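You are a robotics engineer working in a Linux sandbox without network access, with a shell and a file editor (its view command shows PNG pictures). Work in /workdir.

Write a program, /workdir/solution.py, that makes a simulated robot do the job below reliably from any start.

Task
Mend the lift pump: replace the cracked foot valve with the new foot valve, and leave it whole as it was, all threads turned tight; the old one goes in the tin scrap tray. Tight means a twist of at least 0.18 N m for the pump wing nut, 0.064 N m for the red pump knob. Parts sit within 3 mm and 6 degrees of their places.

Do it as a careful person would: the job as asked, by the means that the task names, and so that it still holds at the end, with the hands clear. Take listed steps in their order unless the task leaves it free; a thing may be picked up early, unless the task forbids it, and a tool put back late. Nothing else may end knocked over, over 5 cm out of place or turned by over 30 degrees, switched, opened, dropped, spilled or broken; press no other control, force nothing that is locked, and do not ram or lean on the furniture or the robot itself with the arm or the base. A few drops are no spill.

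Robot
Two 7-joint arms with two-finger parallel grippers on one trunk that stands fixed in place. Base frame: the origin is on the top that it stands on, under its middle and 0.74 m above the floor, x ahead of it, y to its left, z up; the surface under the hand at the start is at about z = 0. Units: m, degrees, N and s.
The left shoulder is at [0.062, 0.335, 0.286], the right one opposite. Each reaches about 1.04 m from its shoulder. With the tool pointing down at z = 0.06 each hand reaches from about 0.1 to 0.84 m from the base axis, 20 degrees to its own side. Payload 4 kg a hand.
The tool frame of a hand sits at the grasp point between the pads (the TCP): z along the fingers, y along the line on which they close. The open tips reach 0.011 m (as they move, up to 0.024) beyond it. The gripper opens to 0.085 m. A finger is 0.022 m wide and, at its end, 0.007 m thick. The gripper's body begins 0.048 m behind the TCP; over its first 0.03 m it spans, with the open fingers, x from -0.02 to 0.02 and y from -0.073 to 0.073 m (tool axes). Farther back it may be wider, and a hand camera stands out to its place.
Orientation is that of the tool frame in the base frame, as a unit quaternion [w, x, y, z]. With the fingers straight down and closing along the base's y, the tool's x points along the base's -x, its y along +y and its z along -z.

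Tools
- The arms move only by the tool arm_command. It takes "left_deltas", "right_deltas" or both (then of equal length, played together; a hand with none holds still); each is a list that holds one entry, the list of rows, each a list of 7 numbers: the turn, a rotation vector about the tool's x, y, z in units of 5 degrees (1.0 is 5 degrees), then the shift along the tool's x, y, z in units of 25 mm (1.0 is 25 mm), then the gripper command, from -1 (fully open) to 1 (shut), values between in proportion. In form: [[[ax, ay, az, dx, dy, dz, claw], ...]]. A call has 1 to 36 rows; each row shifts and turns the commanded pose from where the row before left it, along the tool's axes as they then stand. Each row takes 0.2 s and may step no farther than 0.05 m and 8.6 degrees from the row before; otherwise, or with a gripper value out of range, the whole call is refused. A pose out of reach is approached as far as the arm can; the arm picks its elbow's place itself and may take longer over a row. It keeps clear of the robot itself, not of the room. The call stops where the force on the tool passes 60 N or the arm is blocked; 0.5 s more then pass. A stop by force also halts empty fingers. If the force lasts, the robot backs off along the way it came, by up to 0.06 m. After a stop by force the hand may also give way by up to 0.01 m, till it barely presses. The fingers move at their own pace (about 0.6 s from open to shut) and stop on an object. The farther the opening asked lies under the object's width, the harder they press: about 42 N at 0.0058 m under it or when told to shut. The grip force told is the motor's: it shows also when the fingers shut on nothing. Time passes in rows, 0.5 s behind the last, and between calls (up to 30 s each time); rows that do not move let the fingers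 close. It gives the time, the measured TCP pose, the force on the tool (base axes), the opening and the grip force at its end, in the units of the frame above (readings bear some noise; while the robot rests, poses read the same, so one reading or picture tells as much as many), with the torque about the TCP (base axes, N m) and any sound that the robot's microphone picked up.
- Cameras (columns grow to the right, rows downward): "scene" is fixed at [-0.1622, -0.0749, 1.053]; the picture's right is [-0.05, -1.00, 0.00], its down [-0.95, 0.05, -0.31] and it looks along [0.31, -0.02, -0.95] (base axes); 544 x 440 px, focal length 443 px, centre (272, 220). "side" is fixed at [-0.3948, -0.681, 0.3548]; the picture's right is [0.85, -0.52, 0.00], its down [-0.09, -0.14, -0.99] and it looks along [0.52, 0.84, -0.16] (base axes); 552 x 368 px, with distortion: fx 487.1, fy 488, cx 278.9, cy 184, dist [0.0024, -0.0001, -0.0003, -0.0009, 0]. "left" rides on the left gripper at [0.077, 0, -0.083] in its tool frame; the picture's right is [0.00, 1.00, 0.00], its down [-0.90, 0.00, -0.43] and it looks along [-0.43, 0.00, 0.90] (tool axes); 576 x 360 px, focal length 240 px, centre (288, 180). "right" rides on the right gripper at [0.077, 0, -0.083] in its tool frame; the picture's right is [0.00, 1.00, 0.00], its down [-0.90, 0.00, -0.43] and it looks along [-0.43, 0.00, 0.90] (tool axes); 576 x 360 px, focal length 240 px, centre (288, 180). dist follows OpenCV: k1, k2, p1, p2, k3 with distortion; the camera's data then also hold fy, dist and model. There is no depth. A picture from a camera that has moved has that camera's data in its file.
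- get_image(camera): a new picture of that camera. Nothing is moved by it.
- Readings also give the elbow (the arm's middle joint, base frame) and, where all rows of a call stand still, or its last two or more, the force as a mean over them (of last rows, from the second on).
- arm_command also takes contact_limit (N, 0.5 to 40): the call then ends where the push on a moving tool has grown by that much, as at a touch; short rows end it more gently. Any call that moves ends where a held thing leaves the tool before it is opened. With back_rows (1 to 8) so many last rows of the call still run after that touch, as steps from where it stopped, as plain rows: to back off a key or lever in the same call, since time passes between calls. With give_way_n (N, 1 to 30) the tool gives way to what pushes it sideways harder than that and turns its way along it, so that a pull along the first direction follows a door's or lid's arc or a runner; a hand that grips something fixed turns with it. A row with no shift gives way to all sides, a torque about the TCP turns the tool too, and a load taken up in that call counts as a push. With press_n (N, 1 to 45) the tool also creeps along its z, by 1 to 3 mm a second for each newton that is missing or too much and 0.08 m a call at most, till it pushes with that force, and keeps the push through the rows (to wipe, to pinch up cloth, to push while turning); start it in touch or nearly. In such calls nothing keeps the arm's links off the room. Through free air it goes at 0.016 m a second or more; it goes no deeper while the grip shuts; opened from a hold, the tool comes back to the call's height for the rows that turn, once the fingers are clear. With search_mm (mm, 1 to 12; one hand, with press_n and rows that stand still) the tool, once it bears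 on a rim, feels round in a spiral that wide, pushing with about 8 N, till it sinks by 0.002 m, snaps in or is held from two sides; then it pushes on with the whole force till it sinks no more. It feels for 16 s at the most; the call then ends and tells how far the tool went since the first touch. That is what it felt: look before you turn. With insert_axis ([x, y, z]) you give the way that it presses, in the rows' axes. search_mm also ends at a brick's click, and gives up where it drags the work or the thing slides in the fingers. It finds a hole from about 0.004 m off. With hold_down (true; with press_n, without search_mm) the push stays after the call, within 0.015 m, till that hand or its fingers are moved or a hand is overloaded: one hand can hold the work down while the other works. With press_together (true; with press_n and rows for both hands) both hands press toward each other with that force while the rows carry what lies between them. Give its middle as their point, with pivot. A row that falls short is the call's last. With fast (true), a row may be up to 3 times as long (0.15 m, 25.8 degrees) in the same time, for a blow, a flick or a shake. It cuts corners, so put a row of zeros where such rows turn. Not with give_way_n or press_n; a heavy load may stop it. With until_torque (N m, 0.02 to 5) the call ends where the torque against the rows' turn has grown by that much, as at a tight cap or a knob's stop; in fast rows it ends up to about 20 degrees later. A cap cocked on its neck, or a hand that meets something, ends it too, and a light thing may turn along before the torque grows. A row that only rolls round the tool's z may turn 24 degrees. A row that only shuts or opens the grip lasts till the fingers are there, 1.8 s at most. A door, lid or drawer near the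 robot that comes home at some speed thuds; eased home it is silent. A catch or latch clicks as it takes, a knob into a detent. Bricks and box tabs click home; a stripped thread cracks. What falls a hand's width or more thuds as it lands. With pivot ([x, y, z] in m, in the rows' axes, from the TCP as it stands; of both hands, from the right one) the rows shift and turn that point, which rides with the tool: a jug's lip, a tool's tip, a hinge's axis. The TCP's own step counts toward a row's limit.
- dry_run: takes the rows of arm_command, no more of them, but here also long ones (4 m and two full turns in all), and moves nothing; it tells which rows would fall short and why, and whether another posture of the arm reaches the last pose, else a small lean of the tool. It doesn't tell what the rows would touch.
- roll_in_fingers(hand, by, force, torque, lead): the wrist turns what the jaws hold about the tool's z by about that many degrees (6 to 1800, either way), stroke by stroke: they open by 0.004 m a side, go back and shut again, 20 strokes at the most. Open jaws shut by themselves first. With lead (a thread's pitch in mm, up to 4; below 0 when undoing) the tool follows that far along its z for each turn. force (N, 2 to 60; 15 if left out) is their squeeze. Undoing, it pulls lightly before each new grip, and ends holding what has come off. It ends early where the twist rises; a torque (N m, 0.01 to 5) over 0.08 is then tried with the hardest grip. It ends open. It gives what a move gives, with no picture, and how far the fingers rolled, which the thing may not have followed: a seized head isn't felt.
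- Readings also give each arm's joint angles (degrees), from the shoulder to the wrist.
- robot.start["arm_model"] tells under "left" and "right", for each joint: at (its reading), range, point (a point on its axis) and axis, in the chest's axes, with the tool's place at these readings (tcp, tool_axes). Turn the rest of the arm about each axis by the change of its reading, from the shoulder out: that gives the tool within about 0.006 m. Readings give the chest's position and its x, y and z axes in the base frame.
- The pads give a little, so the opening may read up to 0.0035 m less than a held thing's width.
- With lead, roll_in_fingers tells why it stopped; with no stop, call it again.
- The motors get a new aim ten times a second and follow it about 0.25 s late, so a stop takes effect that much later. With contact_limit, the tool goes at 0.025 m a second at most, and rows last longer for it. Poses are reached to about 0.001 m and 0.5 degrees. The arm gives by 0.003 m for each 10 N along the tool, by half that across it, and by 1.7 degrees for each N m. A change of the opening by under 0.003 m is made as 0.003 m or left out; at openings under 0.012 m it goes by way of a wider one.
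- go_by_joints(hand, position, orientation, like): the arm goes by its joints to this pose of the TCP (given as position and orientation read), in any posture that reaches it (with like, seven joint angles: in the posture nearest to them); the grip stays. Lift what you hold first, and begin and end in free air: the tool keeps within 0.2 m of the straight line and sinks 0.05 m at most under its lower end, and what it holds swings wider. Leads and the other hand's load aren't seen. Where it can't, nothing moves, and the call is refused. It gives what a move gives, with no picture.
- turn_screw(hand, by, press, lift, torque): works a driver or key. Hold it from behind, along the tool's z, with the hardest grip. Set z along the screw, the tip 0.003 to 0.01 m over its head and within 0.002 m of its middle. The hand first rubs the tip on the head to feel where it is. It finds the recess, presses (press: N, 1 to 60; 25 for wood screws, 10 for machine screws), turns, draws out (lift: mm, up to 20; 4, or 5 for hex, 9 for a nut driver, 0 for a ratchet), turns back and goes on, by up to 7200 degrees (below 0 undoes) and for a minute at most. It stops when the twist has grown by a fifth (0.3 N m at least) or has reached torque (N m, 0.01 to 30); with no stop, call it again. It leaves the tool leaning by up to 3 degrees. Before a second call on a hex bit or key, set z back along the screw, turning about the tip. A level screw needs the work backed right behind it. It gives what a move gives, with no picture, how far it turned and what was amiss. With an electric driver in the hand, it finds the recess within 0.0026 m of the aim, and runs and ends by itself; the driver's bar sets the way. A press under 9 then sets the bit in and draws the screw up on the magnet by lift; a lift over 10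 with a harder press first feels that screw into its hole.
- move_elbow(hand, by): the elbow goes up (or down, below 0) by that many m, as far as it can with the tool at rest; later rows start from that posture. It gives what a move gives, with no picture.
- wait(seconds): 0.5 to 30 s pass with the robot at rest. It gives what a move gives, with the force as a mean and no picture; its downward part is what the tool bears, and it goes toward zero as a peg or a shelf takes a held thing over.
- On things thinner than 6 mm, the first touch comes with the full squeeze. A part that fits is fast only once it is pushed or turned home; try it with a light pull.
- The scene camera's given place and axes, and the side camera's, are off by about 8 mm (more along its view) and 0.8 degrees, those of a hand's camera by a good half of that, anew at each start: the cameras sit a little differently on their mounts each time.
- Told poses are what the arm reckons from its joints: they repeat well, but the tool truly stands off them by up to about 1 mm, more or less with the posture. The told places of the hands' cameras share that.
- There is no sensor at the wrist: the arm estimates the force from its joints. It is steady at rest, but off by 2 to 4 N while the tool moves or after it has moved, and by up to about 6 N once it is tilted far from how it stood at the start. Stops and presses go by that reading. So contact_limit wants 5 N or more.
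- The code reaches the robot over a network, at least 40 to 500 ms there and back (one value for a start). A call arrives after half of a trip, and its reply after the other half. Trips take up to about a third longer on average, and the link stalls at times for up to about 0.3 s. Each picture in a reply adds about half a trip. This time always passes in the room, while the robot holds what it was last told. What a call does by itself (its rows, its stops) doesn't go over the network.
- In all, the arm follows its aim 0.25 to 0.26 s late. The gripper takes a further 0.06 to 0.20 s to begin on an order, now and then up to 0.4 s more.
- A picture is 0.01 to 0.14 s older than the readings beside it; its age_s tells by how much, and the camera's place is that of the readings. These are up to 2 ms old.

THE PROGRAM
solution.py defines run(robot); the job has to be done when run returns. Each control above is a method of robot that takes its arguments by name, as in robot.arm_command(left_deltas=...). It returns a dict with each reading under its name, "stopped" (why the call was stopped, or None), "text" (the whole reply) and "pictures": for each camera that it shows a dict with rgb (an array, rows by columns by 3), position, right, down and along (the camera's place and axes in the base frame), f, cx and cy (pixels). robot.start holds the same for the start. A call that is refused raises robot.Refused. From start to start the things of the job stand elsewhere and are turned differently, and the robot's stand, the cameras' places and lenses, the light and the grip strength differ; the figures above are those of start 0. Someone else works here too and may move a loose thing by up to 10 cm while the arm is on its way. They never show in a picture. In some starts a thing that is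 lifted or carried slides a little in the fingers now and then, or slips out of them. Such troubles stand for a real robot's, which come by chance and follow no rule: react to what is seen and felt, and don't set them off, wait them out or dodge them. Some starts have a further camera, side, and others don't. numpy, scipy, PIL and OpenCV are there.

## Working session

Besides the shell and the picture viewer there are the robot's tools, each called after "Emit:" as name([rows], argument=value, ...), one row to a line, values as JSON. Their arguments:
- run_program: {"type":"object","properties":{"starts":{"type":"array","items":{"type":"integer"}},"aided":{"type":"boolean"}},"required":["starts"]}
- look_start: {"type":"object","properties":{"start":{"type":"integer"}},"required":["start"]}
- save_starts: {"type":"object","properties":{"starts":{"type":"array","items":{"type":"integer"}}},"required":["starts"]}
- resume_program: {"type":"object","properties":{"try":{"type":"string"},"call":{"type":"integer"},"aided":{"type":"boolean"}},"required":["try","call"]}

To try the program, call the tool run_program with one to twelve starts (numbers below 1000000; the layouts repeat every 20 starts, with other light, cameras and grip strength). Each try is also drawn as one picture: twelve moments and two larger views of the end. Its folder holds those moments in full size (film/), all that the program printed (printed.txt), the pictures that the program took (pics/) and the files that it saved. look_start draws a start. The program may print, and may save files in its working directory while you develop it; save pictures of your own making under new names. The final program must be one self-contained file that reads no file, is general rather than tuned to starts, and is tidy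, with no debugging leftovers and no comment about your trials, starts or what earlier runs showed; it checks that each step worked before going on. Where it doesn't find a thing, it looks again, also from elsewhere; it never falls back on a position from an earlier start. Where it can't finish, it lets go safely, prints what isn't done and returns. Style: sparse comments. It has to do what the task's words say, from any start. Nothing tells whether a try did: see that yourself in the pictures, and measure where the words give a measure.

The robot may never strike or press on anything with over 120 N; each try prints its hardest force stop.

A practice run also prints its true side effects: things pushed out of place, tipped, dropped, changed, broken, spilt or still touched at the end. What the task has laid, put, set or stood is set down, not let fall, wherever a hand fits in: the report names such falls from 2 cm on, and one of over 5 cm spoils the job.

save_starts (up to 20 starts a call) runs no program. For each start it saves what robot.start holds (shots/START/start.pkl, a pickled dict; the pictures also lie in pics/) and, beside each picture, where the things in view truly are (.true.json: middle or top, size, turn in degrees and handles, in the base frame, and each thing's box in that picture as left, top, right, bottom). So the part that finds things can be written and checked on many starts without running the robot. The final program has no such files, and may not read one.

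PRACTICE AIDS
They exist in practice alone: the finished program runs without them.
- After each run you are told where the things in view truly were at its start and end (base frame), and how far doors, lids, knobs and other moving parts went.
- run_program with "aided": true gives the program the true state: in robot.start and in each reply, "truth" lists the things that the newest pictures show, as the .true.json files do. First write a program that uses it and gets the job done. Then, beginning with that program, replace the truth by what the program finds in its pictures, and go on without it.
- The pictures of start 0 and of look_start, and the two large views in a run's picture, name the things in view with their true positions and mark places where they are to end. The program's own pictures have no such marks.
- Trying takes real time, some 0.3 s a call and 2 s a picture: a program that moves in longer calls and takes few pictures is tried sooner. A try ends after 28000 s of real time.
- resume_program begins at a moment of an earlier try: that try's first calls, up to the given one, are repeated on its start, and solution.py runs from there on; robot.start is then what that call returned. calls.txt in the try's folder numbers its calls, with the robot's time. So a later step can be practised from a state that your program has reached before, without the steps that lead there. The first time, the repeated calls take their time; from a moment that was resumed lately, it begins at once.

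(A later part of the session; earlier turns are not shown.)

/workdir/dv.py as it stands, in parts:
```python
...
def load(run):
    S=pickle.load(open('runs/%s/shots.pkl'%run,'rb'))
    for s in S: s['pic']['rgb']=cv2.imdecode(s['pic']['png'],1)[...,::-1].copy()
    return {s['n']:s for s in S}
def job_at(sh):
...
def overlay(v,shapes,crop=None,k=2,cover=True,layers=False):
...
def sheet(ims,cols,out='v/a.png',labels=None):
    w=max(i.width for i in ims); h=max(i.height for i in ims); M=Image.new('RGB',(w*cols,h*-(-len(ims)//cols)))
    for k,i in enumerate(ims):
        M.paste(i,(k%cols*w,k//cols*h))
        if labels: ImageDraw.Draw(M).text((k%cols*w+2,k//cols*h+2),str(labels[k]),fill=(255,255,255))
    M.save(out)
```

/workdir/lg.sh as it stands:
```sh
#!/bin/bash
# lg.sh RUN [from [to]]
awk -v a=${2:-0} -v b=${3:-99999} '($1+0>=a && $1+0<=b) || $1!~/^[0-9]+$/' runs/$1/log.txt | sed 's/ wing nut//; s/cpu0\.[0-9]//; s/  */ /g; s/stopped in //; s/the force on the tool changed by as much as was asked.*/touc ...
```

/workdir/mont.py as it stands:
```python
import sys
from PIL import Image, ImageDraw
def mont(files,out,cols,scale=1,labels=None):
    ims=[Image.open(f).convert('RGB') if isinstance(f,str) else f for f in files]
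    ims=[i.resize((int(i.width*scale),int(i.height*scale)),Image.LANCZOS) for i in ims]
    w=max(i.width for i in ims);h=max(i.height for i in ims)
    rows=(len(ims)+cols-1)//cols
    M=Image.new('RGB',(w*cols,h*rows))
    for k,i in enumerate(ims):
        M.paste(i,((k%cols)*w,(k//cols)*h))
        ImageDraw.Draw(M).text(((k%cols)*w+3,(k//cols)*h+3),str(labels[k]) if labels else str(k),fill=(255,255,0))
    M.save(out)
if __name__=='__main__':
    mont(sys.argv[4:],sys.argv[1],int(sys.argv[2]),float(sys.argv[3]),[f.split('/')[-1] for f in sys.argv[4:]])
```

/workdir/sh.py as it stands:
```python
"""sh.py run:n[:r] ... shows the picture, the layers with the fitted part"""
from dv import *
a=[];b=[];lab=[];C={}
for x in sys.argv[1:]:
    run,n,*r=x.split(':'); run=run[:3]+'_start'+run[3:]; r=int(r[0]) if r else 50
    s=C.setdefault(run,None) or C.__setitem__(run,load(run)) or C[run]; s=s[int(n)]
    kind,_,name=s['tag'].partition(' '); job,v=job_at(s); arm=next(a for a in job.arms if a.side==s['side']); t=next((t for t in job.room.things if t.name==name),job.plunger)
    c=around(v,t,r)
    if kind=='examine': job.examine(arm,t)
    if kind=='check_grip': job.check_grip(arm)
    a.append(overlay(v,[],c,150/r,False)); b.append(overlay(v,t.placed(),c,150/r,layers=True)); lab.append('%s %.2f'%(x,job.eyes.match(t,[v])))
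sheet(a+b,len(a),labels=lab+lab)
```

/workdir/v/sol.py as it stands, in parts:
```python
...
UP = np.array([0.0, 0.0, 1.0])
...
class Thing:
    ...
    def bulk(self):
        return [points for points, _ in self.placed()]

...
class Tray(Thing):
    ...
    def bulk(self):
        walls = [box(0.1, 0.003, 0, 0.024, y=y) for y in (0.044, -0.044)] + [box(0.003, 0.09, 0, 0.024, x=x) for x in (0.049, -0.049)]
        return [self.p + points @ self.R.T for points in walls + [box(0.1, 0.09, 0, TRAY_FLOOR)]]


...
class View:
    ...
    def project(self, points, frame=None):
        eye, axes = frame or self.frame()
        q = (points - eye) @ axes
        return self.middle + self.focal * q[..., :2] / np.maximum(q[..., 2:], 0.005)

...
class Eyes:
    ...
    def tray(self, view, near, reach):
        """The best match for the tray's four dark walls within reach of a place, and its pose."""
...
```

Emit:
run_program(starts=[9,11,12,13,14,16,17,18,19,25,27,28], aided=true)

```text
start 9: the program ran to its end; ended at 1185 s after 812 calls; force stops 0; side effects: none; picture: runs/031_start9/film.png
truly, at the start (base frame, m): new foot valve middle [0.199, -0.187, 0.011], turned 149.0 degrees; pump barrel middle [0.19, 0.005, 0.075], turned -90.0 degrees; pump plunger middle [0.21, 0.005, 0.119], turned -90.0 degrees; white rod guide middle [0.21, 0.005, 0.123], turned -90.0 degrees; pump cover middle [0.21, 0.005, 0.142], turned -90.0 degrees; pump wing nut middle [0.21, 0.061, 0.153], turned -90.0 degrees; pump wing nut middle [0.21, -0.051, 0.153], turned -90.0 degrees; red pump knob middle [0.21, 0.005, 0.195], turned -90.0 degrees; tin scrap tray top [0.209, 0.237, 0.004], turned -102.0 degrees; leaflet middle [0.542, -0.1, 0.133], turned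 -102.0 degrees; tin scrap tray middle [0.209, 0.237, 0.012], turned -102.0 degrees
truly, at the end (base frame, m): new foot valve middle [0.211, 0.004, 0.041], turned -123.0 degrees; pump barrel middle [0.191, 0.005, 0.075], turned -90.0 degrees; pump plunger middle [0.211, 0.006, 0.119], turned -90.0 degrees; white rod guide middle [0.21, 0.005, 0.123], turned -90.0 degrees; pump cover middle [0.21, 0.005, 0.142], turned -90.0 degrees; pump wing nut middle [0.329, -0.07, 0.011], turned -134.0 degrees; pump wing nut middle [0.331, 0.006, 0.011], turned 179.0 degrees; red pump knob middle [0.211, 0.006, 0.195], turned -90.0 degrees; cracked foot valve middle [0.212, 0.239, 0.015], turned -135.0 degrees; tin scrap tray top [0.209, 0.237, 0.004], turned -102.0 degrees; leaflet middle [0.542, -0.1, 0.133], turned -102.0 degrees
Trying again: the first wing nut is never where it seemed
Trying again: the first wing nut is never where it seemed
Trying again: the first wing nut is never where it seemed
Trying again: the first wing nut is never where it seemed
Trying again: the first wing nut is never where it seemed
Trying again: the first wing nut is never where it seemed
Trying again: the first wing nut is never where it seemed
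Trying again: the first wing nut is never where it seemed
Stopped, as it went wrong too often. Not done: tighten the first wing nut; tighten the second wing nut; take the hand away.

start 11: the program ran to its end; ended at 471 s after 255 calls; force stops 0; side effects: none; picture: runs/031_start11/film.png
truly, at the start (base frame, m): new foot valve middle [0.166, -0.283, 0.011], turned 30.0 degrees; pump barrel middle [0.19, 0.005, 0.075], turned -90.0 degrees; pump plunger middle [0.21, 0.005, 0.119], turned -90.0 degrees; white rod guide middle [0.21, 0.005, 0.123], turned -90.0 degrees; pump cover middle [0.21, 0.005, 0.142], turned -90.0 degrees; pump wing nut middle [0.21, 0.061, 0.153], turned -90.0 degrees; pump wing nut middle [0.21, -0.051, 0.153], turned -90.0 degrees; red pump knob middle [0.21, 0.005, 0.195], turned -90.0 degrees; tin scrap tray top [0.259, 0.219, 0.004], turned -95.0 degrees; leaflet middle [0.5, -0.019, 0.133], turned -102.0 degrees; tin scrap tray middle [0.259, 0.219, 0.012], turned -95.0 degrees
truly, at the end (base frame, m): new foot valve middle [0.21, 0.005, 0.041], turned 75.0 degrees; pump barrel middle [0.191, 0.004, 0.075], turned -92.0 degrees; pump plunger middle [0.211, 0.003, 0.119], turned -93.0 degrees; white rod guide middle [0.21, 0.004, 0.123], turned -88.0 degrees; pump cover middle [0.21, 0.004, 0.142], turned -90.0 degrees; pump wing nut middle [0.21, 0.061, 0.153], turned -91.0 degrees; pump wing nut middle [0.21, -0.051, 0.153], turned -93.0 degrees; red pump knob middle [0.211, 0.004, 0.195], turned -93.0 degrees; cracked foot valve middle [0.258, 0.221, 0.015], turned -105.0 degrees; tin scrap tray top [0.259, 0.219, 0.004], turned -95.0 degrees
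The pump is mended.

start 12: the program ran to its end; ended at 412 s after 239 calls; force stops 0; side effects: none; picture: runs/031_start12/film.png
truly, at the start (base frame, m): new foot valve middle [0.275, -0.266, 0.011], turned -162.0 degrees; pump barrel middle [0.19, 0.005, 0.075], turned -90.0 degrees; pump plunger middle [0.21, 0.005, 0.119], turned -90.0 degrees; white rod guide middle [0.21, 0.005, 0.123], turned -90.0 degrees; pump cover middle [0.21, 0.005, 0.142], turned -90.0 degrees; pump wing nut middle [0.21, 0.061, 0.153], turned -90.0 degrees; pump wing nut middle [0.21, -0.051, 0.153], turned -90.0 degrees; red pump knob middle [0.21, 0.005, 0.195], turned -90.0 degrees; tin scrap tray top [0.164, 0.176, 0.004], turned -77.0 degrees; leaflet middle [0.572, -0.074, 0.133], turned -96.0 degrees
truly, at the end (base frame, m): new foot valve middle [0.21, 0.004, 0.041], turned -116.0 degrees; pump barrel middle [0.191, 0.005, 0.075], turned -91.0 degrees; pump plunger middle [0.211, 0.006, 0.119], turned -90.0 degrees; white rod guide middle [0.21, 0.005, 0.123], turned -90.0 degrees; pump cover middle [0.21, 0.005, 0.142], turned -90.0 degrees; pump wing nut middle [0.21, 0.061, 0.153], turned -60.0 degrees; pump wing nut middle [0.21, -0.051, 0.153], turned -85.0 degrees; red pump knob middle [0.211, 0.006, 0.195], turned -90.0 degrees; cracked foot valve middle [0.172, 0.183, 0.015], turned -91.0 degrees; tin scrap tray top [0.164, 0.176, 0.004], turned -77.0 degrees; leaflet middle [0.572, -0.074, 0.133], turned -96.0 degrees
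The pump is mended.

start 13: the program ran to its end; ended at 665 s after 337 calls; force stops 0; side effects: none; picture: runs/031_start13/film.png
truly, at the start (base frame, m): new foot valve middle [0.243, -0.303, 0.011], turned 83.0 degrees; pump barrel middle [0.19, 0.055, 0.075], turned -90.0 degrees; pump plunger middle [0.21, 0.055, 0.119], turned -90.0 degrees; white rod guide middle [0.21, 0.055, 0.123], turned -90.0 degrees; pump cover middle [0.21, 0.055, 0.142], turned -90.0 degrees; pump wing nut middle [0.21, 0.111, 0.153], turned -90.0 degrees; pump wing nut middle [0.21, -0.001, 0.153], turned -90.0 degrees; red pump knob middle [0.21, 0.055, 0.195], turned -90.0 degrees; tin scrap tray top [0.255, 0.273, 0.004], turned -98.0 degrees; leaflet middle [0.512, -0.072, 0.133], turned -84.0 degrees; tin scrap tray middle [0.255, 0.273, 0.012], turned -98.0 degrees
truly, at the end (base frame, m): new foot valve middle [0.21, 0.054, 0.041], turned 117.0 degrees; pump barrel middle [0.191, 0.055, 0.075], turned -90.0 degrees; pump plunger middle [0.21, 0.054, 0.119], turned -90.0 degrees; white rod guide middle [0.21, 0.054, 0.123], turned -90.0 degrees; pump cover middle [0.21, 0.054, 0.142], turned -90.0 degrees; pump wing nut middle [0.21, 0.111, 0.153], turned -120.0 degrees; pump wing nut middle [0.21, -0.001, 0.153], turned -90.0 degrees; red pump knob middle [0.21, 0.054, 0.195], turned -90.0 degrees; cracked foot valve middle [0.256, 0.278, 0.015], turned -106.0 degrees; tin scrap tray top [0.255, 0.273, 0.004], turned -98.0 degrees; leaflet middle [0.512, -0.072, 0.133], turned -84.0 degrees
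Trying again: the barrel is not in its place
Trying again: the barrel is not in its place
Trying again: the fingers missed the first wing nut
The pump is mended.

start 14: the program ran to its end; ended at 486 s after 289 calls; force stops 4, the hardest at 62 N; side effects: none; picture: runs/031_start14/film.png
truly, at the start (base frame, m): new foot valve middle [0.2, -0.189, 0.011], turned -23.0 degrees; pump barrel middle [0.14, 0.005, 0.075], turned -90.0 degrees; pump plunger middle [0.16, 0.005, 0.119], turned -90.0 degrees; white rod guide middle [0.16, 0.005, 0.123], turned -90.0 degrees; pump cover middle [0.16, 0.005, 0.142], turned -90.0 degrees; pump wing nut middle [0.16, 0.061, 0.153], turned -90.0 degrees; pump wing nut middle [0.16, -0.051, 0.153], turned -90.0 degrees; red pump knob middle [0.16, 0.005, 0.195], turned -90.0 degrees; tin scrap tray top [0.17, 0.187, 0.004], turned 14.0 degrees; leaflet middle [0.563, -0.067, 0.133], turned -87.0 degrees; tin scrap tray middle [0.17, 0.187, 0.012], turned 14.0 degrees
truly, at the end (base frame, m): new foot valve middle [0.2, -0.189, 0.011], turned -23.0 degrees; pump barrel middle [0.314, -0.16, 0.045], turned -141.0 degrees; pump plunger middle [0.326, 0.11, 0.067], turned -105.0 degrees; white rod guide middle [0.325, 0.11, 0.03], turned -105.0 degrees; pump cover middle [0.325, 0.11, 0.049], turned -105.0 degrees; pump wing nut middle [0.281, -0.07, 0.011], turned -137.0 degrees; pump wing nut middle [0.28, 0.005, 0.011], turned 177.0 degrees; red pump knob middle [0.326, 0.11, 0.143], turned -105.0 degrees; cracked foot valve middle [0.192, 0.173, 0.015], turned -121.0 degrees; tin scrap tray top [0.174, 0.197, 0.004], turned 11.0 degrees; leaflet middle [0.563, -0.067, 0.133], turned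 -87.0 degrees
Trying again: the plunger slipped out
Trying again: the cracked valve is not in the tray
Trying again: the fingers missed the cracked valve
Trying again: the fingers missed the cracked valve
Trying again: the fingers missed the cracked valve
Trying again: the way was blocked: stopped in row 30 (right hand): the force on the tool passed its limit at 60 N (the readings are from after the stop); the commanded pose is now the measured one
Trying again: the way was blocked: stopped in row 6 (right hand): the force on the tool passed its limit at 60 N (the readings are from after the stop); the commanded pose is now the measured one
Trying again: the way was blocked: stopped in row 6 (right hand): the force on the tool passed its limit at 60 N (the readings are from after the stop); the commanded pose is now the measured one
Trying again: the way was blocked: stopped in row 6 (right hand): the force on the tool passed its limit at 62 N (the readings are from after the stop); the commanded pose is now the measured one
Stopped, as it went wrong too often. Not done: put the cracked valve in the tray; put in the new valve; put in the barrel; put on the plunger and cover; tighten the first wing nut; tighten the second wing nut; take the hand away.

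start 16: the program ran to its end; ended at 567 s after 295 calls; force stops 0; side effects: none; picture: runs/031_start16/film.png
truly, at the start (base frame, m): new foot valve middle [0.156, -0.254, 0.011], turned 106.0 degrees; pump barrel middle [0.24, 0.105, 0.075], turned -90.0 degrees; pump plunger middle [0.26, 0.105, 0.119], turned -90.0 degrees; white rod guide middle [0.26, 0.105, 0.123], turned -90.0 degrees; pump cover middle [0.26, 0.105, 0.142], turned -90.0 degrees; pump wing nut middle [0.26, 0.161, 0.153], turned -90.0 degrees; pump wing nut middle [0.26, 0.049, 0.153], turned -90.0 degrees; red pump knob middle [0.26, 0.105, 0.195], turned -90.0 degrees; tin scrap tray top [0.325, 0.286, 0.004], turned -80.0 degrees; leaflet middle [0.574, 0.063, 0.133], turned -97.0 degrees; tin scrap tray middle [0.325, 0.286, 0.012], turned -80.0 degrees
truly, at the end (base frame, m): new foot valve middle [0.26, 0.104, 0.041], turned 138.0 degrees; pump barrel middle [0.241, 0.105, 0.075], turned -90.0 degrees; pump plunger middle [0.26, 0.106, 0.119], turned -91.0 degrees; white rod guide middle [0.26, 0.105, 0.123], turned -90.0 degrees; pump cover middle [0.26, 0.105, 0.142], turned -91.0 degrees; pump wing nut middle [0.26, 0.161, 0.153], turned -10.0 degrees; pump wing nut middle [0.26, 0.049, 0.153], turned 83.0 degrees; red pump knob middle [0.26, 0.106, 0.195], turned -91.0 degrees; cracked foot valve middle [0.328, 0.288, 0.015], turned -90.0 degrees; tin scrap tray top [0.325, 0.286, 0.004], turned -80.0 degrees
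Trying again: the fingers missed the first wing nut
The pump is mended.

start 17: the program ran to its end; ended at 415 s after 248 calls; force stops 4, the hardest at 60 N; side effects: none; picture: runs/031_start17/film.png
truly, at the start (base frame, m): new foot valve middle [0.344, -0.344, 0.011], turned 49.0 degrees; pump barrel middle [0.19, 0.105, 0.075], turned -90.0 degrees; pump plunger middle [0.21, 0.105, 0.119], turned -90.0 degrees; white rod guide middle [0.21, 0.105, 0.123], turned -90.0 degrees; pump cover middle [0.21, 0.105, 0.142], turned -90.0 degrees; pump wing nut middle [0.21, 0.161, 0.153], turned -90.0 degrees; pump wing nut middle [0.21, 0.049, 0.153], turned -90.0 degrees; red pump knob middle [0.21, 0.105, 0.195], turned -90.0 degrees; tin scrap tray top [0.227, 0.334, 0.004], turned -73.0 degrees; leaflet middle [0.586, 0.13, 0.133], turned -97.0 degrees; tin scrap tray middle [0.227, 0.334, 0.012], turned -73.0 degrees
truly, at the end (base frame, m): new foot valve middle [0.211, 0.104, 0.041], turned -176.0 degrees; pump barrel middle [0.341, 0.197, 0.045], turned -96.0 degrees; pump plunger middle [0.257, -0.106, 0.067], turned -105.0 degrees; white rod guide middle [0.256, -0.106, 0.03], turned -105.0 degrees; pump cover middle [0.256, -0.106, 0.049], turned -105.0 degrees; pump wing nut middle [0.329, 0.029, 0.011], turned -135.0 degrees; pump wing nut middle [0.331, 0.105, 0.011], turned -179.0 degrees; red pump knob middle [0.257, -0.106, 0.143], turned -105.0 degrees; cracked foot valve middle [0.232, 0.336, 0.015], turned -120.0 degrees; tin scrap tray top [0.227, 0.334, 0.004], turned -73.0 degrees
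Trying again: the new valve is not in its place
Trying again: the new valve did not come up: stopped in row 4 (right hand): the force on the tool passed its limit at 60 N (the readings are from after the stop); the commanded pose is now the measured one
Trying again: the new valve did not come up: stopped in row 4 (right hand): the force on the tool passed its limit at 60 N (the readings are from after the stop); the commanded pose is now the measured one
Trying again: the new valve did not come up: stopped in row 6 (right hand): the arm was blocked (hand on something outside); the commanded pose is now the measured one
Trying again: the new valve slipped out
Trying again: the way was blocked: stopped in row 32 (right hand): the force on the tool passed its limit at 60 N (the readings are from after the stop); the commanded pose is now the measured one
Trying again: the way was blocked: stopped in row 6 (right hand): the force on the tool passed its limit at 60 N (the readings are from after the stop); the commanded pose is now the measured one
Trying again: the fingers missed the new valve
Stopped, as it went wrong too often. Not done: put in the new valve; put in the barrel; put on the plunger and cover; tighten the first wing nut; tighten the second wing nut; take the hand away.

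start 18: the program ran to its end; ended at 586 s after 301 calls; force stops 0; side effects: none; picture: runs/031_start18/film.png
truly, at the start (base frame, m): new foot valve middle [0.277, -0.169, 0.011], turned -117.0 degrees; pump barrel middle [0.19, 0.055, 0.075], turned -90.0 degrees; pump plunger middle [0.21, 0.055, 0.119], turned -90.0 degrees; white rod guide middle [0.21, 0.055, 0.123], turned -90.0 degrees; pump cover middle [0.21, 0.055, 0.142], turned -90.0 degrees; pump wing nut middle [0.21, 0.111, 0.153], turned -90.0 degrees; pump wing nut middle [0.21, -0.001, 0.153], turned -90.0 degrees; red pump knob middle [0.21, 0.055, 0.195], turned -90.0 degrees; tin scrap tray top [0.252, 0.253, 0.004], turned -104.0 degrees; leaflet middle [0.541, 0.072, 0.133], turned -102.0 degrees; tin scrap tray middle [0.252, 0.253, 0.012], turned -104.0 degrees
truly, at the end (base frame, m): new foot valve middle [0.211, 0.054, 0.041], turned -71.0 degrees; pump barrel middle [0.191, 0.056, 0.075], turned -90.0 degrees; pump plunger middle [0.211, 0.057, 0.119], turned -90.0 degrees; white rod guide middle [0.211, 0.056, 0.123], turned -90.0 degrees; pump cover middle [0.211, 0.056, 0.142], turned -90.0 degrees; pump wing nut middle [0.21, 0.111, 0.153], turned -100.0 degrees; pump wing nut middle [0.21, -0.001, 0.153], turned -62.0 degrees; red pump knob middle [0.211, 0.057, 0.195], turned -90.0 degrees; cracked foot valve middle [0.257, 0.257, 0.015], turned -105.0 degrees; tin scrap tray top [0.252, 0.253, 0.004], turned -104.0 degrees
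Trying again: the second wing nut did not come tight on the cover
The pump is mended.

start 19: the program ran to its end; ended at 425 s after 236 calls; force stops 0; side effects: none; picture: runs/031_start19/film.png
truly, at the start (base frame, m): new foot valve middle [0.37, -0.152, 0.011], turned -3.0 degrees; pump barrel middle [0.24, 0.105, 0.075], turned -90.0 degrees; pump plunger middle [0.26, 0.105, 0.119], turned -90.0 degrees; pump cover middle [0.26, 0.105, 0.142], turned -90.0 degrees; pump wing nut middle [0.26, 0.161, 0.153], turned -90.0 degrees; pump wing nut middle [0.26, 0.049, 0.153], turned -90.0 degrees; red pump knob middle [0.26, 0.105, 0.195], turned -90.0 degrees; tin scrap tray top [0.353, 0.287, 0.004], turned -62.0 degrees; tin scrap tray middle [0.353, 0.287, 0.012], turned -62.0 degrees; leaflet middle [0.615, 0.088, 0.133], turned -89.0 degrees
truly, at the end (base frame, m): new foot valve middle [0.26, 0.105, 0.041], turned 27.0 degrees; pump barrel middle [0.241, 0.105, 0.075], turned -91.0 degrees; pump plunger middle [0.261, 0.105, 0.119], turned -90.0 degrees; white rod guide middle [0.261, 0.105, 0.123], turned -90.0 degrees; pump cover middle [0.26, 0.106, 0.142], turned -90.0 degrees; pump wing nut middle [0.26, 0.161, 0.153], turned -15.0 degrees; pump wing nut middle [0.26, 0.049, 0.153], turned -80.0 degrees; red pump knob middle [0.261, 0.105, 0.195], turned -90.0 degrees; cracked foot valve middle [0.362, 0.295, 0.015], turned -90.0 degrees; tin scrap tray top [0.356, 0.288, 0.004], turned -62.0 degrees
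The pump is mended.

start 25: the program ran to its end; ended at 476 s after 274 calls; force stops 0; side effects: none; picture: runs/031_start25/film.png
truly, at the start (base frame, m): new foot valve middle [0.063, -0.11, 0.011], turned -47.0 degrees; pump barrel middle [0.19, 0.005, 0.075], turned -90.0 degrees; pump plunger middle [0.21, 0.005, 0.119], turned -90.0 degrees; white rod guide middle [0.21, 0.005, 0.123], turned -90.0 degrees; pump cover middle [0.21, 0.005, 0.142], turned -90.0 degrees; pump wing nut middle [0.21, 0.061, 0.153], turned -90.0 degrees; pump wing nut middle [0.21, -0.051, 0.153], turned -90.0 degrees; red pump knob middle [0.21, 0.005, 0.195], turned -90.0 degrees; tin scrap tray top [0.16, 0.197, 0.004], turned -58.0 degrees; leaflet middle [0.505, 0.006, 0.133], turned -97.0 degrees; tin scrap tray middle [0.16, 0.197, 0.012], turned -58.0 degrees
truly, at the end (base frame, m): new foot valve middle [0.21, 0.004, 0.041], turned 56.0 degrees; pump barrel middle [0.191, 0.005, 0.075], turned -91.0 degrees; pump plunger middle [0.211, 0.005, 0.119], turned -90.0 degrees; white rod guide middle [0.21, 0.005, 0.123], turned -90.0 degrees; pump cover middle [0.21, 0.005, 0.142], turned -90.0 degrees; pump wing nut middle [0.21, 0.061, 0.153], turned -90.0 degrees; pump wing nut middle [0.21, -0.051, 0.153], turned -91.0 degrees; red pump knob middle [0.211, 0.005, 0.195], turned -90.0 degrees; cracked foot valve middle [0.161, 0.198, 0.015], turned -165.0 degrees; tin scrap tray top [0.16, 0.197, 0.004], turned -58.0 degrees
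The pump is mended.

start 27: the program ran to its end; ended at 418 s after 242 calls; force stops 0; side effects: none; picture: runs/031_start27/film.png
truly, at the start (base frame, m): new foot valve middle [0.543, 0.237, 0.011], turned -44.0 degrees; pump barrel middle [0.455, 0.11, 0.075], turned -180.0 degrees; pump plunger middle [0.455, 0.09, 0.119], turned 180.0 degrees; white rod guide middle [0.455, 0.09, 0.123], turned 180.0 degrees; pump cover middle [0.455, 0.09, 0.142], turned -180.0 degrees; pump wing nut middle [0.511, 0.09, 0.153], turned -180.0 degrees; pump wing nut middle [0.399, 0.09, 0.153], turned -180.0 degrees; red pump knob middle [0.455, 0.09, 0.195], turned 180.0 degrees; tin scrap tray top [0.634, 0.019, 0.004], turned 171.0 degrees; leaflet middle [0.47, -0.231, 0.133], turned 178.0 degrees; tin scrap tray middle [0.634, 0.019, 0.012], turned 171.0 degrees
truly, at the end (base frame, m): new foot valve middle [0.455, 0.089, 0.041], turned -29.0 degrees; pump barrel middle [0.456, 0.109, 0.075], turned 178.0 degrees; pump plunger middle [0.455, 0.089, 0.119], turned 180.0 degrees; pump cover middle [0.455, 0.09, 0.142], turned 180.0 degrees; pump wing nut middle [0.511, 0.09, 0.153], turned 170.0 degrees; pump wing nut middle [0.399, 0.09, 0.153], turned 176.0 degrees; red pump knob middle [0.455, 0.089, 0.195], turned 180.0 degrees; cracked foot valve middle [0.634, 0.017, 0.015], turned 180.0 degrees; tin scrap tray top [0.634, 0.019, 0.004], turned 171.0 degrees
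The pump is mended.

start 28: the program ran to its end; ended at 667 s after 317 calls; force stops 0; side effects: none; picture: runs/031_start28/film.png
truly, at the start (base frame, m): new foot valve middle [0.23, -0.228, 0.011], turned -1.0 degrees; pump barrel middle [0.24, 0.155, 0.075], turned -90.0 degrees; pump plunger middle [0.26, 0.155, 0.119], turned -90.0 degrees; white rod guide middle [0.26, 0.155, 0.123], turned -90.0 degrees; pump cover middle [0.26, 0.155, 0.142], turned -90.0 degrees; pump wing nut middle [0.26, 0.211, 0.153], turned -90.0 degrees; pump wing nut middle [0.26, 0.099, 0.153], turned -90.0 degrees; red pump knob middle [0.26, 0.155, 0.195], turned -90.0 degrees; tin scrap tray top [0.271, 0.398, 0.004], turned -69.0 degrees; leaflet middle [0.561, 0.188, 0.133], turned -84.0 degrees; tin scrap tray middle [0.271, 0.398, 0.012], turned -69.0 degrees
truly, at the end (base frame, m): new foot valve middle [0.261, 0.154, 0.041], turned 116.0 degrees; pump barrel middle [0.241, 0.155, 0.075], turned -92.0 degrees; pump plunger middle [0.26, 0.155, 0.119], turned -90.0 degrees; white rod guide middle [0.26, 0.155, 0.123], turned -90.0 degrees; pump cover middle [0.26, 0.154, 0.142], turned -90.0 degrees; pump wing nut middle [0.26, 0.211, 0.153], turned -5.0 degrees; pump wing nut middle [0.26, 0.099, 0.153], turned -90.0 degrees; red pump knob middle [0.26, 0.155, 0.195], turned -90.0 degrees; cracked foot valve middle [0.277, 0.397, 0.015], turned -135.0 degrees; tin scrap tray top [0.271, 0.398, 0.004], turned -69.0 degrees
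Trying again: the second wing nut did not come tight on the cover
The pump is mended.
```

```bash
cd /workdir; W=170 ./lg.sh 031_start9 | awk '/step 9/{f=1} f' | head -24; echo ......; W=170 ./lg.sh 031_start14 | awk '/step 3/{f=1} f' | grep -v match | head -70
```

```text
192 293s == step 9 fasten first
195 297s match -1.33 of 1 first
195 297s match -1.33 of 6 first
195 297s examine 0.0 first [331. 5.8 0. ] y-180 t0 ERR [-0. -0.2 0. ] dy1.3 (true y179 t0) | r g34.0 F[-1 0 1] 
198 300s match 0.86 of 7 first
198 300s match -1.99 of 1 first
207 311s match 0.80 of 6 first
207 311s match 0.79 of 6 first
207 311s match 0.80 of 3 first
207 311s match 0.80 of 1 first
207 311s study 1.0 first [331. 5.7 0. ] y180 t0 ERR [ 0. -0.3 0. ] dy0.7 (true y179 t0) | r g85.1 F[-1 0 -1] cpu1.1
207 311s hunt first [331. 5.7 0. ] y180 t0 ERR [ 0. -0.3 0. ] dy0.7 (true y179 t0) | r g85.1 F[-1 0 -1] cpu1.4
210 318s match -1.44 of 1 first
210 318s match -1.42 of 6 first
210 318s examine 0.0 first [331. 5.7 0. ] y180 t0 ERR [ 0. -0.3 0. ] dy0.7 (true y179 t0) | r g33.7 F[-1 0 2] 
213 321s match 0.87 of 7 first
213 321s match -2.00 of 1 first
222 332s match 0.78 of 6 first
222 332s match 0.78 of 6 first
222 332s match 0.78 of 3 first
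222 332s match 0.79 of 1 first
222 332s study 1.0 first [330.7 5.9 0. ] y-180 t0 ERR [-0.3 -0.1 0. ] dy1.2 (true y179 t0) | r g85.1 F[0 0 0] cpu1.2
222 332s hunt first [330.7 5.9 0. ] y-180 t0 ERR [-0.3 -0.1 0. ] dy1.2 (true y179 t0) | r g85.1 F[0 0 0] cpu1.5
225 339s match -1.34 of 1 first
......
65 138s == step 3 take_off plunger
68 141s examine 1.0 plunger [161.2 4.5 52. ] y-90 t0 ERR [ 1.2 -0.5 0. ] dy0.1 (true y-90 t0) | r g64.7 F[0 3 2] 
71 147s grip plunger [161.2 4.5 52. ] y-90 t0 ERR [ 1.2 -0.5 0. ] dy0.1 (true y-90 t0) | r g37.4 F[-2 1 0] 
72 148s stop: row 4 (right): the held thing left the tool
75 153s recover | r g12.1 F[0 2 0] 
87 167s study 1.0 plunger [161. 4. 52.] y-89 t0 ERR [-0. -0. 0.] dy0.6 (true y-90 t0) | r g85.0 F[0 2 1] cpu6.5
87 167s hunt plunger [161. 4. 52.] y-89 t0 ERR [-0. -0. 0.] dy0.6 (true y-90 t0) | r g85.0 F[0 2 1] cpu7.6
90 180s examine 1.0 plunger [161.4 4. 52. ] y-90 t0 ERR [ 0.4 -0. 0. ] dy0.2 (true y-90 t0) | r g65.1 F[-1 3 0] 
93 185s grip plunger [161.4 4. 52. ] y-90 t0 ERR [ 0.4 -0. 0. ] dy0.2 (true y-90 t0) | r g37.4 F[0 3 2] 
97 190s check_grip plunger [324.6 110. 29.1] y-105 t1 ERR [-0. -0.2 -1. ] dy0.1 (true y-105 t0) | r g37.4 F[-1 0 -4] 
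99 193s stop: row 1 (right): touch
99 193s lower -0.0007 plunger [326. 109.8 -0.7] y-105 t0 ERR [ 0.2 -0.2 -30.7] dy0.1 (true y-105 t0) | r g37.4 F[ 0 2 -2] 
101 195s release plunger [326. 109.8 0. ] y-105 t0 ERR [ -0. -0.2 -30. ] dy0.1 (true y-105 t0) | r g65.1 F[-1 2 1] 
102 195s examine 1.0 plunger [326.6 109.2 0. ] y-105 t0 ERR [ 0.6 -0.8 0. ] dy0.2 (true y-105 t0) | r g65.1 F[-1 2 1] 
102 195s == step 4 take_off barrel
105 201s examine 1.0 barrel [160.1 4.7 30. ] y-90 t0 ERR [ 0.6 -0.3 0. ] dy0.1 (true y-90 t0) | r g75.3 F[-2 2 0] 
108 206s grip barrel [160.1 4.7 30. ] y-90 t0 ERR [ 0.6 -0.3 0. ] dy0.1 (true y-90 t0) | r g49.9 F[-2 1 1] 
112 210s check_grip barrel [ 325.4 -177.1 29.7] y-140 t1 ERR [ 0. -0.1 -0.6] dy1.2 (true y-141 t0) | r g49.9 F[ 0 1 -4] 
114 213s stop: row 1 (right): touch
114 213s lower -0.0007 barrel [ 326.1 -175.4 -0.7] y-140 t0 ERR [ 0.6 0.8 -30.8] dy0.9 (true y-141 t0) | r g49.9 F[ 0 3 -4] 
116 216s release barrel [ 326.1 -175.4 0. ] y-140 t0 ERR [ 0.6 0.6 -30. ] dy0.9 (true y-141 t0) | r g75.7 F[1 3 0] 
117 216s examine 1.0 barrel [ 326.6 -176.1 0. ] y-141 t0 ERR [ 0.3 -0.9 0. ] dy0.1 (true y-141 t0) | r g75.7 F[1 3 0] 
117 216s == step 5 scrap
120 220s examine 1.0 cracked valve [161.6 3.9 30. ] y-90 t0 ERR [ 1.6 -1.1 0. ] dy0.2 (true y-90 t0) | r g45.6 F[-1 1 2] 
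123 225s grip cracked valve [161.6 3.9 30. ] y-90 t0 ERR [ 1.6 -1.1 0. ] dy0.2 (true y-90 t0) | r g17.9 F[-1 1 0] 
125 226s dry: right hand would fall short: row 7, 8, 9, 10, 11, 12, 13, 14 (row 7: the arm would meet the robot's body; short by 0.007 m and 1.0 degrees; another posture 
130 236s check_grip cracked valve [ -65.1 -159.2 105. ] y-45 t10 ERR [ 1.1 0.2 -1.1] dy1.2 (true y-46 t10) | r g17.9 F[-2 1 0] 
130 236s tray 0.14 [ 33. -155. 0.]
132 237s dry: right hand would fall short: row 5, 6, 7, 8, 9, 10, 11, 12, 13, 14, 15, 16, 17, 18 (row 5: the arm would meet the robot's body; short by 0.015 m and 3.0 deg
137 246s check_grip cracked valve [190.9 170.6 29.9] y-120 t0 ERR [ 0.9 0.6 -1.1] dy0.0 (true y-120 t0) | r g17.9 F[0 2 2] 
139 248s stop: row 1 (right): touch
139 248s lower 0.0027 cracked valve [190.9 169.5 2.7] y-120 t0 ERR [ 0.9 -0.5 -28.3] dy0.0 (true y-120 t0) | r g17.9 F[-2 2 2] 
141 251s release cracked valve [190.9 169.5 0. ] y-120 t0 ERR [ 0.9 -0.5 -31. ] dy0.0 (true y-120 t0) | r g44.9 F[1 2 0] 
142 251s examine 0.0 cracked valve [190.9 169.5 0. ] y-120 t0 ERR [-1.1 0.5 -4. ] dy0.0 (true y-120 t0) | r g44.9 F[1 2 0] 
154 267s study 1.0 cracked valve [161.1 4.6 15. ] y-51 t0 ERR [ -30.9 -164.4 11. ] dy68.7 (true y-120 t0) | r g84.6 F[-1 2 0] cpu2.3
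154 267s hunt cracked valve [161.1 4.6 15. ] y-51 t0 ERR [ -30.9 -164.4 11. ] dy68.7 (true y-120 t0) | r g84.6 F[-1 2 0] cpu2.8
154 267s recover | r g84.6 F[-1 2 0] cpu3.0
157 272s tray 0.61 [172. 194. 0.]
157 272s find_tray | r g84.6 F[0 1 1] cpu2.0
160 278s examine 0.0 cracked valve [161.1 4.6 15. ] y-51 t0 ERR [ -30.9 -164.4 11. ] dy68.7 (true y-120 t0) | r g44.9 F[ 0 4 -2] 
173 296s study 1.0 cracked valve [194.6 168.1 0. ] y-6 t0 ERR [ 2.6 -0.9 -4. ] dy-66.2 (true y-120 t0) | r g84.6 F[0 4 0] cpu1.9
173 296s hunt cracked valve [194.6 168.1 0. ] y-6 t0 ERR [ 2.6 -0.9 -4. ] dy-66.2 (true y-120 t0) | r g84.6 F[0 4 0] cpu2.3
176 304s examine 1.0 cracked valve [193.3 168.5 0. ] y-6 t0 ERR [ 1.3 -0.5 -4. ] dy-66.2 (true y-120 t0) | r g44.9 F[-1 3 0] 
178 308s stop: row 2 (right): touch
178 308s grip RAISED Retry the fingers missed the cracked valve
181 312s recover | r g56.9 F[-1 2 0] 
193 327s study 1.0 cracked valve [194.5 167.9 -0. ] y-49 t0 ERR [ 2.5 -1.1 -4. ] dy71.1 (true y-120 t0) | r g84.6 F[-3 1 0] cpu1.6
193 327s hunt cracked valve [194.5 167.9 -0. ] y-49 t0 ERR [ 2.5 -1.1 -4. ] dy71.1 (true y-120 t0) | r g84.6 F[-3 1 0] cpu2.0
196 335s examine 1.0 cracked valve [193.1 168.7 -0. ] y-49 t0 ERR [ 1.1 -0.3 -4. ] dy71.1 (true y-120 t0) | r g44.9 F[0 3 1] 
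199 345s grip RAISED Retry the fingers missed the cracked valve
202 349s recover | r g39.8 F[-1 1 1] 
205 352s MOVED? tin scrap tray [0.173, 0.187, 0.012] 15.0 0 [0.174, 0.197, 0.012] 11.0 0
214 364s study 1.0 cracked valve [194.7 171.1 4. ] y-97 t0 ERR [ 2.7 -1.9 0. ] dy24.3 (true y-121 t0) | r g85.0 F[-1 2 1] cpu1.8
214 364s hunt cracked valve [194.7 171.1 4. ] y-97 t0 ERR [ 2.7 -1.9 0. ] dy24.3 (true y-121 t0) | r g85.0 F[-1 2 1] cpu2.1
217 370s examine 1.0 cracked valve [197.4 169.9 4. ] y-97 t0 ERR [ 5.4 -3.1 0. ] dy24.3 (true y-121 t0) | r g45.2 F[0 2 1] 
219 374s stop: row 2 (right): touch
219 374s grip RAISED Retry the fingers missed the cracked valve
222 378s recover | r g57.3 F[ 0 2 -1] 
234 394s study 1.0 cracked valve [160.8 4.6 15. ] y-34 t0 ERR [ -31.2 -168.4 11. ] dy87.4 (true y-121 t0) | r g85.0 F[-3 1 2] cpu2.2
234 394s hunt cracked valve [160.8 4.6 15. ] y-34 t0 ERR [ -31.2 -168.4 11. ] dy87.4 (true y-121 t0) | r g85.0 F[-3 1 2] cpu2.6
237 400s examine 0.0 cracked valve [160.8 4.6 15. ] y-34 t0 ERR [ -31.2 -168.4 11. ] dy87.4 (true y-121 t0) | r g45.2 F[ 0 3 -1] 
249 417s study 1.0 cracked valve [160.9 4.6 15. ] y-49 t0 ERR [ -31.1 -168.4 11. ] dy72.3 (true y-121 t0) | r g85.0 F[0 2 2] cpu1.8
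249 417s hunt cracked valve [160.9 4.6 15. ] y-49 t0 ERR [ -31.1 -168.4 11. ] dy72.3 (true y-121 t0) | r g85.0 F[0 2 2] cpu2.1
252 426s examine 0.0 cracked valve [160.9 4.6 15. ] y-49 t0 ERR [ -31.1 -168.4 11. ] dy72.3 (true y-121 t0) | r g45.2 F[-1 3 -1] 
264 441s study 1.0 cracked valve [160.8 4.6 15. ] y-78 t0 ERR [ -31.2 -168.4 11. ] dy42.8 (true y-121 t0) | r g85.0 F[0 3 2] cpu2.1
264 441s hunt cracked valve [160.8 4.6 15. ] y-78 t0 ERR [ -31.2 -168.4 11. ] dy42.8 (true y-121 t0) | r g85.0 F[0 3 2] cpu2.4
266 451s stop: row 30 (right): the force on the tool passed its limit at 60 N (the readings are from after the stop)
269 456s recover | r g57.3 F[0 2 2] 
271 458s stop: row 6 (right): the force on the tool passed its limit at 60 N (the readings are from after the stop)
274 463s recover | r g57.3 F[-2 2 1] 
```

```bash
cd /workdir; W=170 ./lg.sh 031_start14 0 20; grep -H "tray 0\|scrap tray \[" runs/031_start*/log.txt | grep -v MOVED | sed 's/runs.031_//; s/.log.txt//; s/  */ /g' | cut -c1-130; python3 sh.py 0319:195:60 0319:210:60 03114:142:60 03114:217:60
```

```text
0 0s == step 0 survey
5 12s match 0.86 of 7 pump
17 31s match 0.91 of 2 pump
17 31s match 0.91 of 1 pump
17 31s match 0.76 of 18 first
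17 31s match 0.74 of 18 second
17 31s match 0.37 of 6 leaflet
17 31s match 0.68 of 2 new valve
17 31s tray 0.55 [ -65. -159. 0.]
17 31s find_tray | r g85.0 F[0 0 1] cpu1.7
17 31s survey | r g85.0 F[0 0 1] cpu3.6
17 31s pump [161.1 4.6 0. ] y-90 t0 ERR [ 1.1 -0.4 0. ] dy0.2 (true y-90 t0) True
17 31s scrap tray [ -64.5 -159.1 0. ] y160 t0 ERR [-234.5 -346.1 -0. ] dy-34.0 (true y14 t0) True
17 31s leaflet [562.7 -68.9 0. ] y-86 t0 True
17 31s new valve [ 200.5 -189.5 0. ] y-22 t0 ERR [ 0.5 -0.5 0. ] dy0.6 (true y-23 t0) True
17 31s first [161.2 -51.4 142. ] y-90 t0 ERR [ 1.2 -0.4 0. ] dy0.2 (true y-90 t0) True
17 31s second [160.9 60.6 142. ] y-90 t0 ERR [ 0.9 -0.4 0. ] dy0.2 (true y-90 t0) True
17 31s mounts {'scene': [-3.4, 0.7, 13.0, 0.1, -0.6, -0.2], 'left': [0.0, 0.0, 0.0, 0.0, 0.0, 0.0], 'right': [3.3, -1.3, 5.9, -0.0, 0.3, 0.1]}
17 31s == step 1 take_off first
start11:18 30s tray 0.44 [262. 221. 0.]
start11:18 30s scrap tray [262.4 221.2 0. ] y90 t0 ERR [3.4 2.2 0. ] dy5.0 (true y-95 t0) True
start11:106 191s tray 0.65 [259. 222. 0.]
start12:17 28s tray 0.49 [168. 180. 0.]
start12:17 28s scrap tray [167.8 180.2 0. ] y100 t0 ERR [3.8 4.2 0. ] dy-3.0 (true y-77 t0) True
start12:105 176s tray 0.82 [173. 184. 0.]
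start13:17 32s tray 0.52 [253. 269. 0.]
start13:17 32s scrap tray [253.4 268.9 0. ] y80 t0 ERR [-1.6 -4.1 -0. ] dy-2.0 (true y-98 t0) True
start13:105 206s tray 0.91 [255. 278. 0.]
start14:17 31s tray 0.55 [ -65. -159. 0.]
start14:17 31s scrap tray [ -64.5 -159.1 0. ] y160 t0 ERR [-234.5 -346.1 -0. ] dy-34.0 (true y14 t0) True
start14:130 236s tray 0.14 [ 33. -155. 0.]
start14:157 272s tray 0.61 [172. 194. 0.]
start16:20 37s tray 0.48 [329. 288. 0.]
start16:20 37s scrap tray [329.4 287.9 0. ] y90 t0 ERR [4.4 1.9 0. ] dy-10.0 (true y-80 t0) True
start16:108 208s tray 0.86 [326. 287. 0.]
start17:17 30s tray 0.48 [233. 336. 0.]
start17:17 30s scrap tray [233.2 335.9 0. ] y110 t0 ERR [6.2 1.9 0. ] dy3.0 (true y-73 t0) True
start17:105 189s tray 0.59 [233. 336. 0.]
start18:17 31s tray 0.51 [255. 254. 0.]
start18:17 31s scrap tray [254.6 254. 0. ] y80 t0 ERR [ 2.6 1. -0. ] dy4.0 (true y-104 t0) True
start18:105 196s tray 0.88 [256. 257. 0.]
start19:17 32s tray 0.47 [356. 288. 0.]
start19:17 32s scrap tray [355.7 288.3 0. ] y120 t0 ERR [2.7 1.3 0. ] dy2.0 (true y-62 t0) True
start19:105 190s tray 0.49 [359. 294. 0.]
start25:17 29s tray 0.67 [161. 198. 0.]
start25:17 29s scrap tray [161.4 198.4 0. ] y120 t0 ERR [1.4 1.4 0. ] dy-2.0 (true y-58 t0) True
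start25:105 180s tray 0.98 [161. 198. 0.]
start27:17 29s tray 0.83 [634. 15. 0.]
start27:17 29s scrap tray [633.9 14.9 0. ] y170 t0 ERR [-0.1 -4.1 0. ] dy-1.0 (true y171 t0) True
start27:106 183s tray 0.91 [634. 18. 0.]
start28:17 35s tray 0.45 [272. 402. 0.]
start28:17 35s scrap tray [272. 401.8 0. ] y110 t0 ERR [1. 3.8 0. ] dy-1.0 (true y-69 t0) True
start28:105 219s tray 0.80 [276. 401. 0.]
start9:17 29s tray 0.48 [211. 237. 0.]
start9:17 29s scrap tray [211.4 236.5 0. ] y80 t0 ERR [ 2.4 -0.5 -0. ] dy2.0 (true y-102 t0) True
start9:117 198s tray 0.61 [212. 239. 0.]
```

View /workdir/v/a.png

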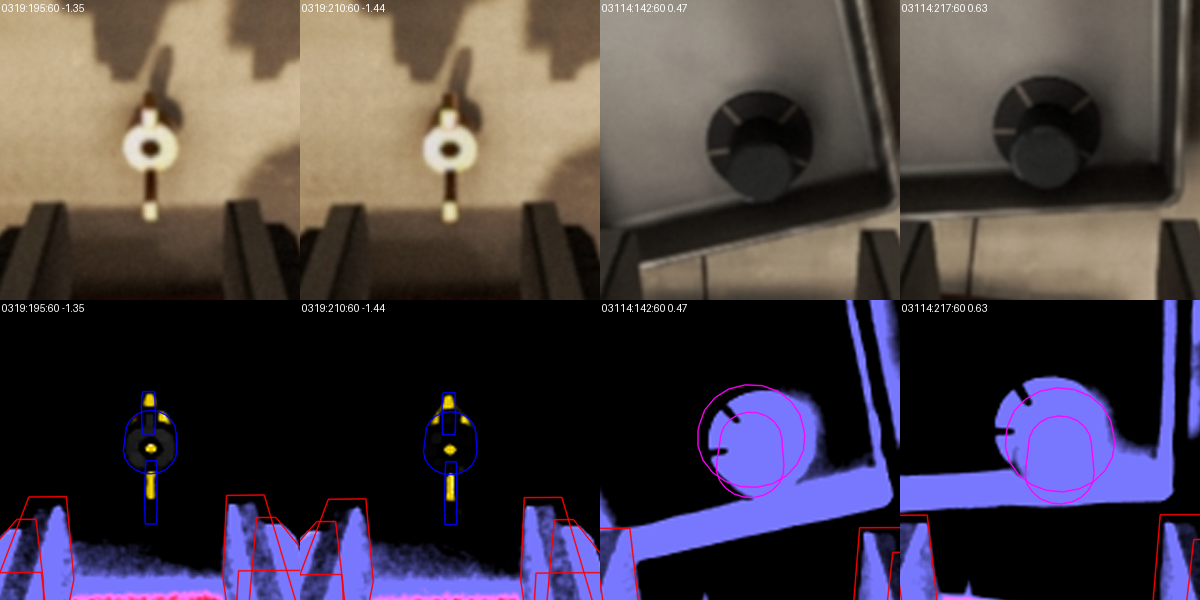

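```bash
cd /workdir; cat > t10.py <<'E'
from dv import *
S=load('031_start9'); job,v=job_at(S[195]); c=v.project(job.nuts[0].p+UP*.011).astype(int); rgb=v.rgb
print(rgb[c[1]-2:c[1]+3,c[0]-10:c[0]+11:2].reshape(-1,3)[:22].tolist()); print(np.percentile(rgb.reshape(-1,3),[50,90,99,99.9,100],axis=0))
ims=[Image.fromarray(rgb)]
S=load('031_start14'); print([(n,s['side']) for n,s in S.items()][:6])
n=[n for n,s in S.items() if s['side']=='scene'][0]
job,_=job_at(S[120]); job.robot.pic=S[n]['pic']; _,v=job_at(S[n]); v.mount=job.eyes.mounts['scene']
ims.append(overlay(v,[(q,0) for q in job.tray.bulk()],None,1)); sheet(ims,2)
E
python3 t10.py; cat ev.py
```

```text
[[216, 203, 179], [230, 223, 218], [236, 229, 222], [198, 184, 167], [87, 62, 41], [60, 31, 12], [68, 49, 22], [161, 153, 113], [231, 226, 190], [233, 228, 193], [221, 209, 167], [216, 204, 183], [230, 225, 219], [232, 225, 217], [191, 174, 151], [72, 48, 22], [60, 28, 7], [53, 29, 3], [142, 132, 95], [228, 223, 186], [233, 227, 192], [227, 216, 172]]
[[124.  98.  73.]
 [207. 186. 149.]
 [217. 196. 162.]
 [228. 211. 182.]
 [236. 230. 223.]]
[(5, 'scene'), (11, 'right'), (14, 'right'), (17, 'right'), (27, 'right'), (36, 'right')]
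"""redo examine / check_grip on saved shots: ev.py RUN..."""
from dv import *
import collections, glob
KEY={'cracked valve':('cracked',(0,0,.011)),'new valve':('new foot',(0,0,.011)),'barrel':('barrel',(0,-.0195,.045)),'plunger':('pump plunger',(0,0,.067))}
def err(t,truth):
    key,c=KEY.get(t.name,('wing nut',(0,0,.011))); C=[o for o in truth or [] if key in o['name'] and 'centre' in o]
    if not C: return None
    o=min(C,key=lambda o:np.linalg.norm(o['centre']-t.p)); y=next((q['yaw'] for q in truth if 'cover' in q['name']),0) if t.name=='plunger' else o['yaw']
    return np.append((t.p+t.R@c-o['centre'])*1000,0 if 'valve' in t.name else wrap(t.yaw-y,180))
if __name__=='__main__':
    G=collections.defaultdict(list); last=[0]; _b=Eyes.best
    def best(s,*a): r=_b(s,*a); last[0]=r[0]; return r
    Eyes.best=best
    for run in sys.argv[1:]:
        for n,s in load(run).items():
            kind,_,name=s['tag'].partition(' ')
            if kind not in('examine','check_grip') or s['side']=='scene' or n==66 and run=='026_start3': continue
            job,v=job_at(s); arm=next(a for a in job.arms if a.side==s['side']); t=next(t for t in job.room.things if t.name==name)
            if kind=='check_grip' and not arm.load or kind=='examine' and arm.load: continue
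            job.examine(arm,t) if kind=='examine' else job.check_grip(arm)
            e=err(t,s['truth']); cover=[o for o in s['truth'] or [] if 'barrel' in o['name']]
            G[kind,name.split()[-1] if 'nut' in name else name,'pump' if apart(t.p,job.stand.p)<.07 else 'table'].append((last[0],e,run[:3]+run[9:]+':%d'%n))
    for k,L in sorted(G.items()):
        sc=[x[0] for x in L]; E=np.array([x[1] for x in L if x[1] is not None]).reshape(-1,4); w=min(L,key=lambda x:x[0])
        print('%-34s n%2d min %.2f (%s) med %.2f'%(' '.join(k),len(L),w[0],w[2],np.median(sc)),*(('xy rms %.1f max %.1f yaw rms %.1f max %.1f'%(np.sqrt((E[:,:2]**2).sum(1).mean()),np.hypot(E[:,0],E[:,1]).max(),np.sqrt((E[:,3]**2).mean()),abs(E[:,3]).max()),) if len(E) else ()))
```

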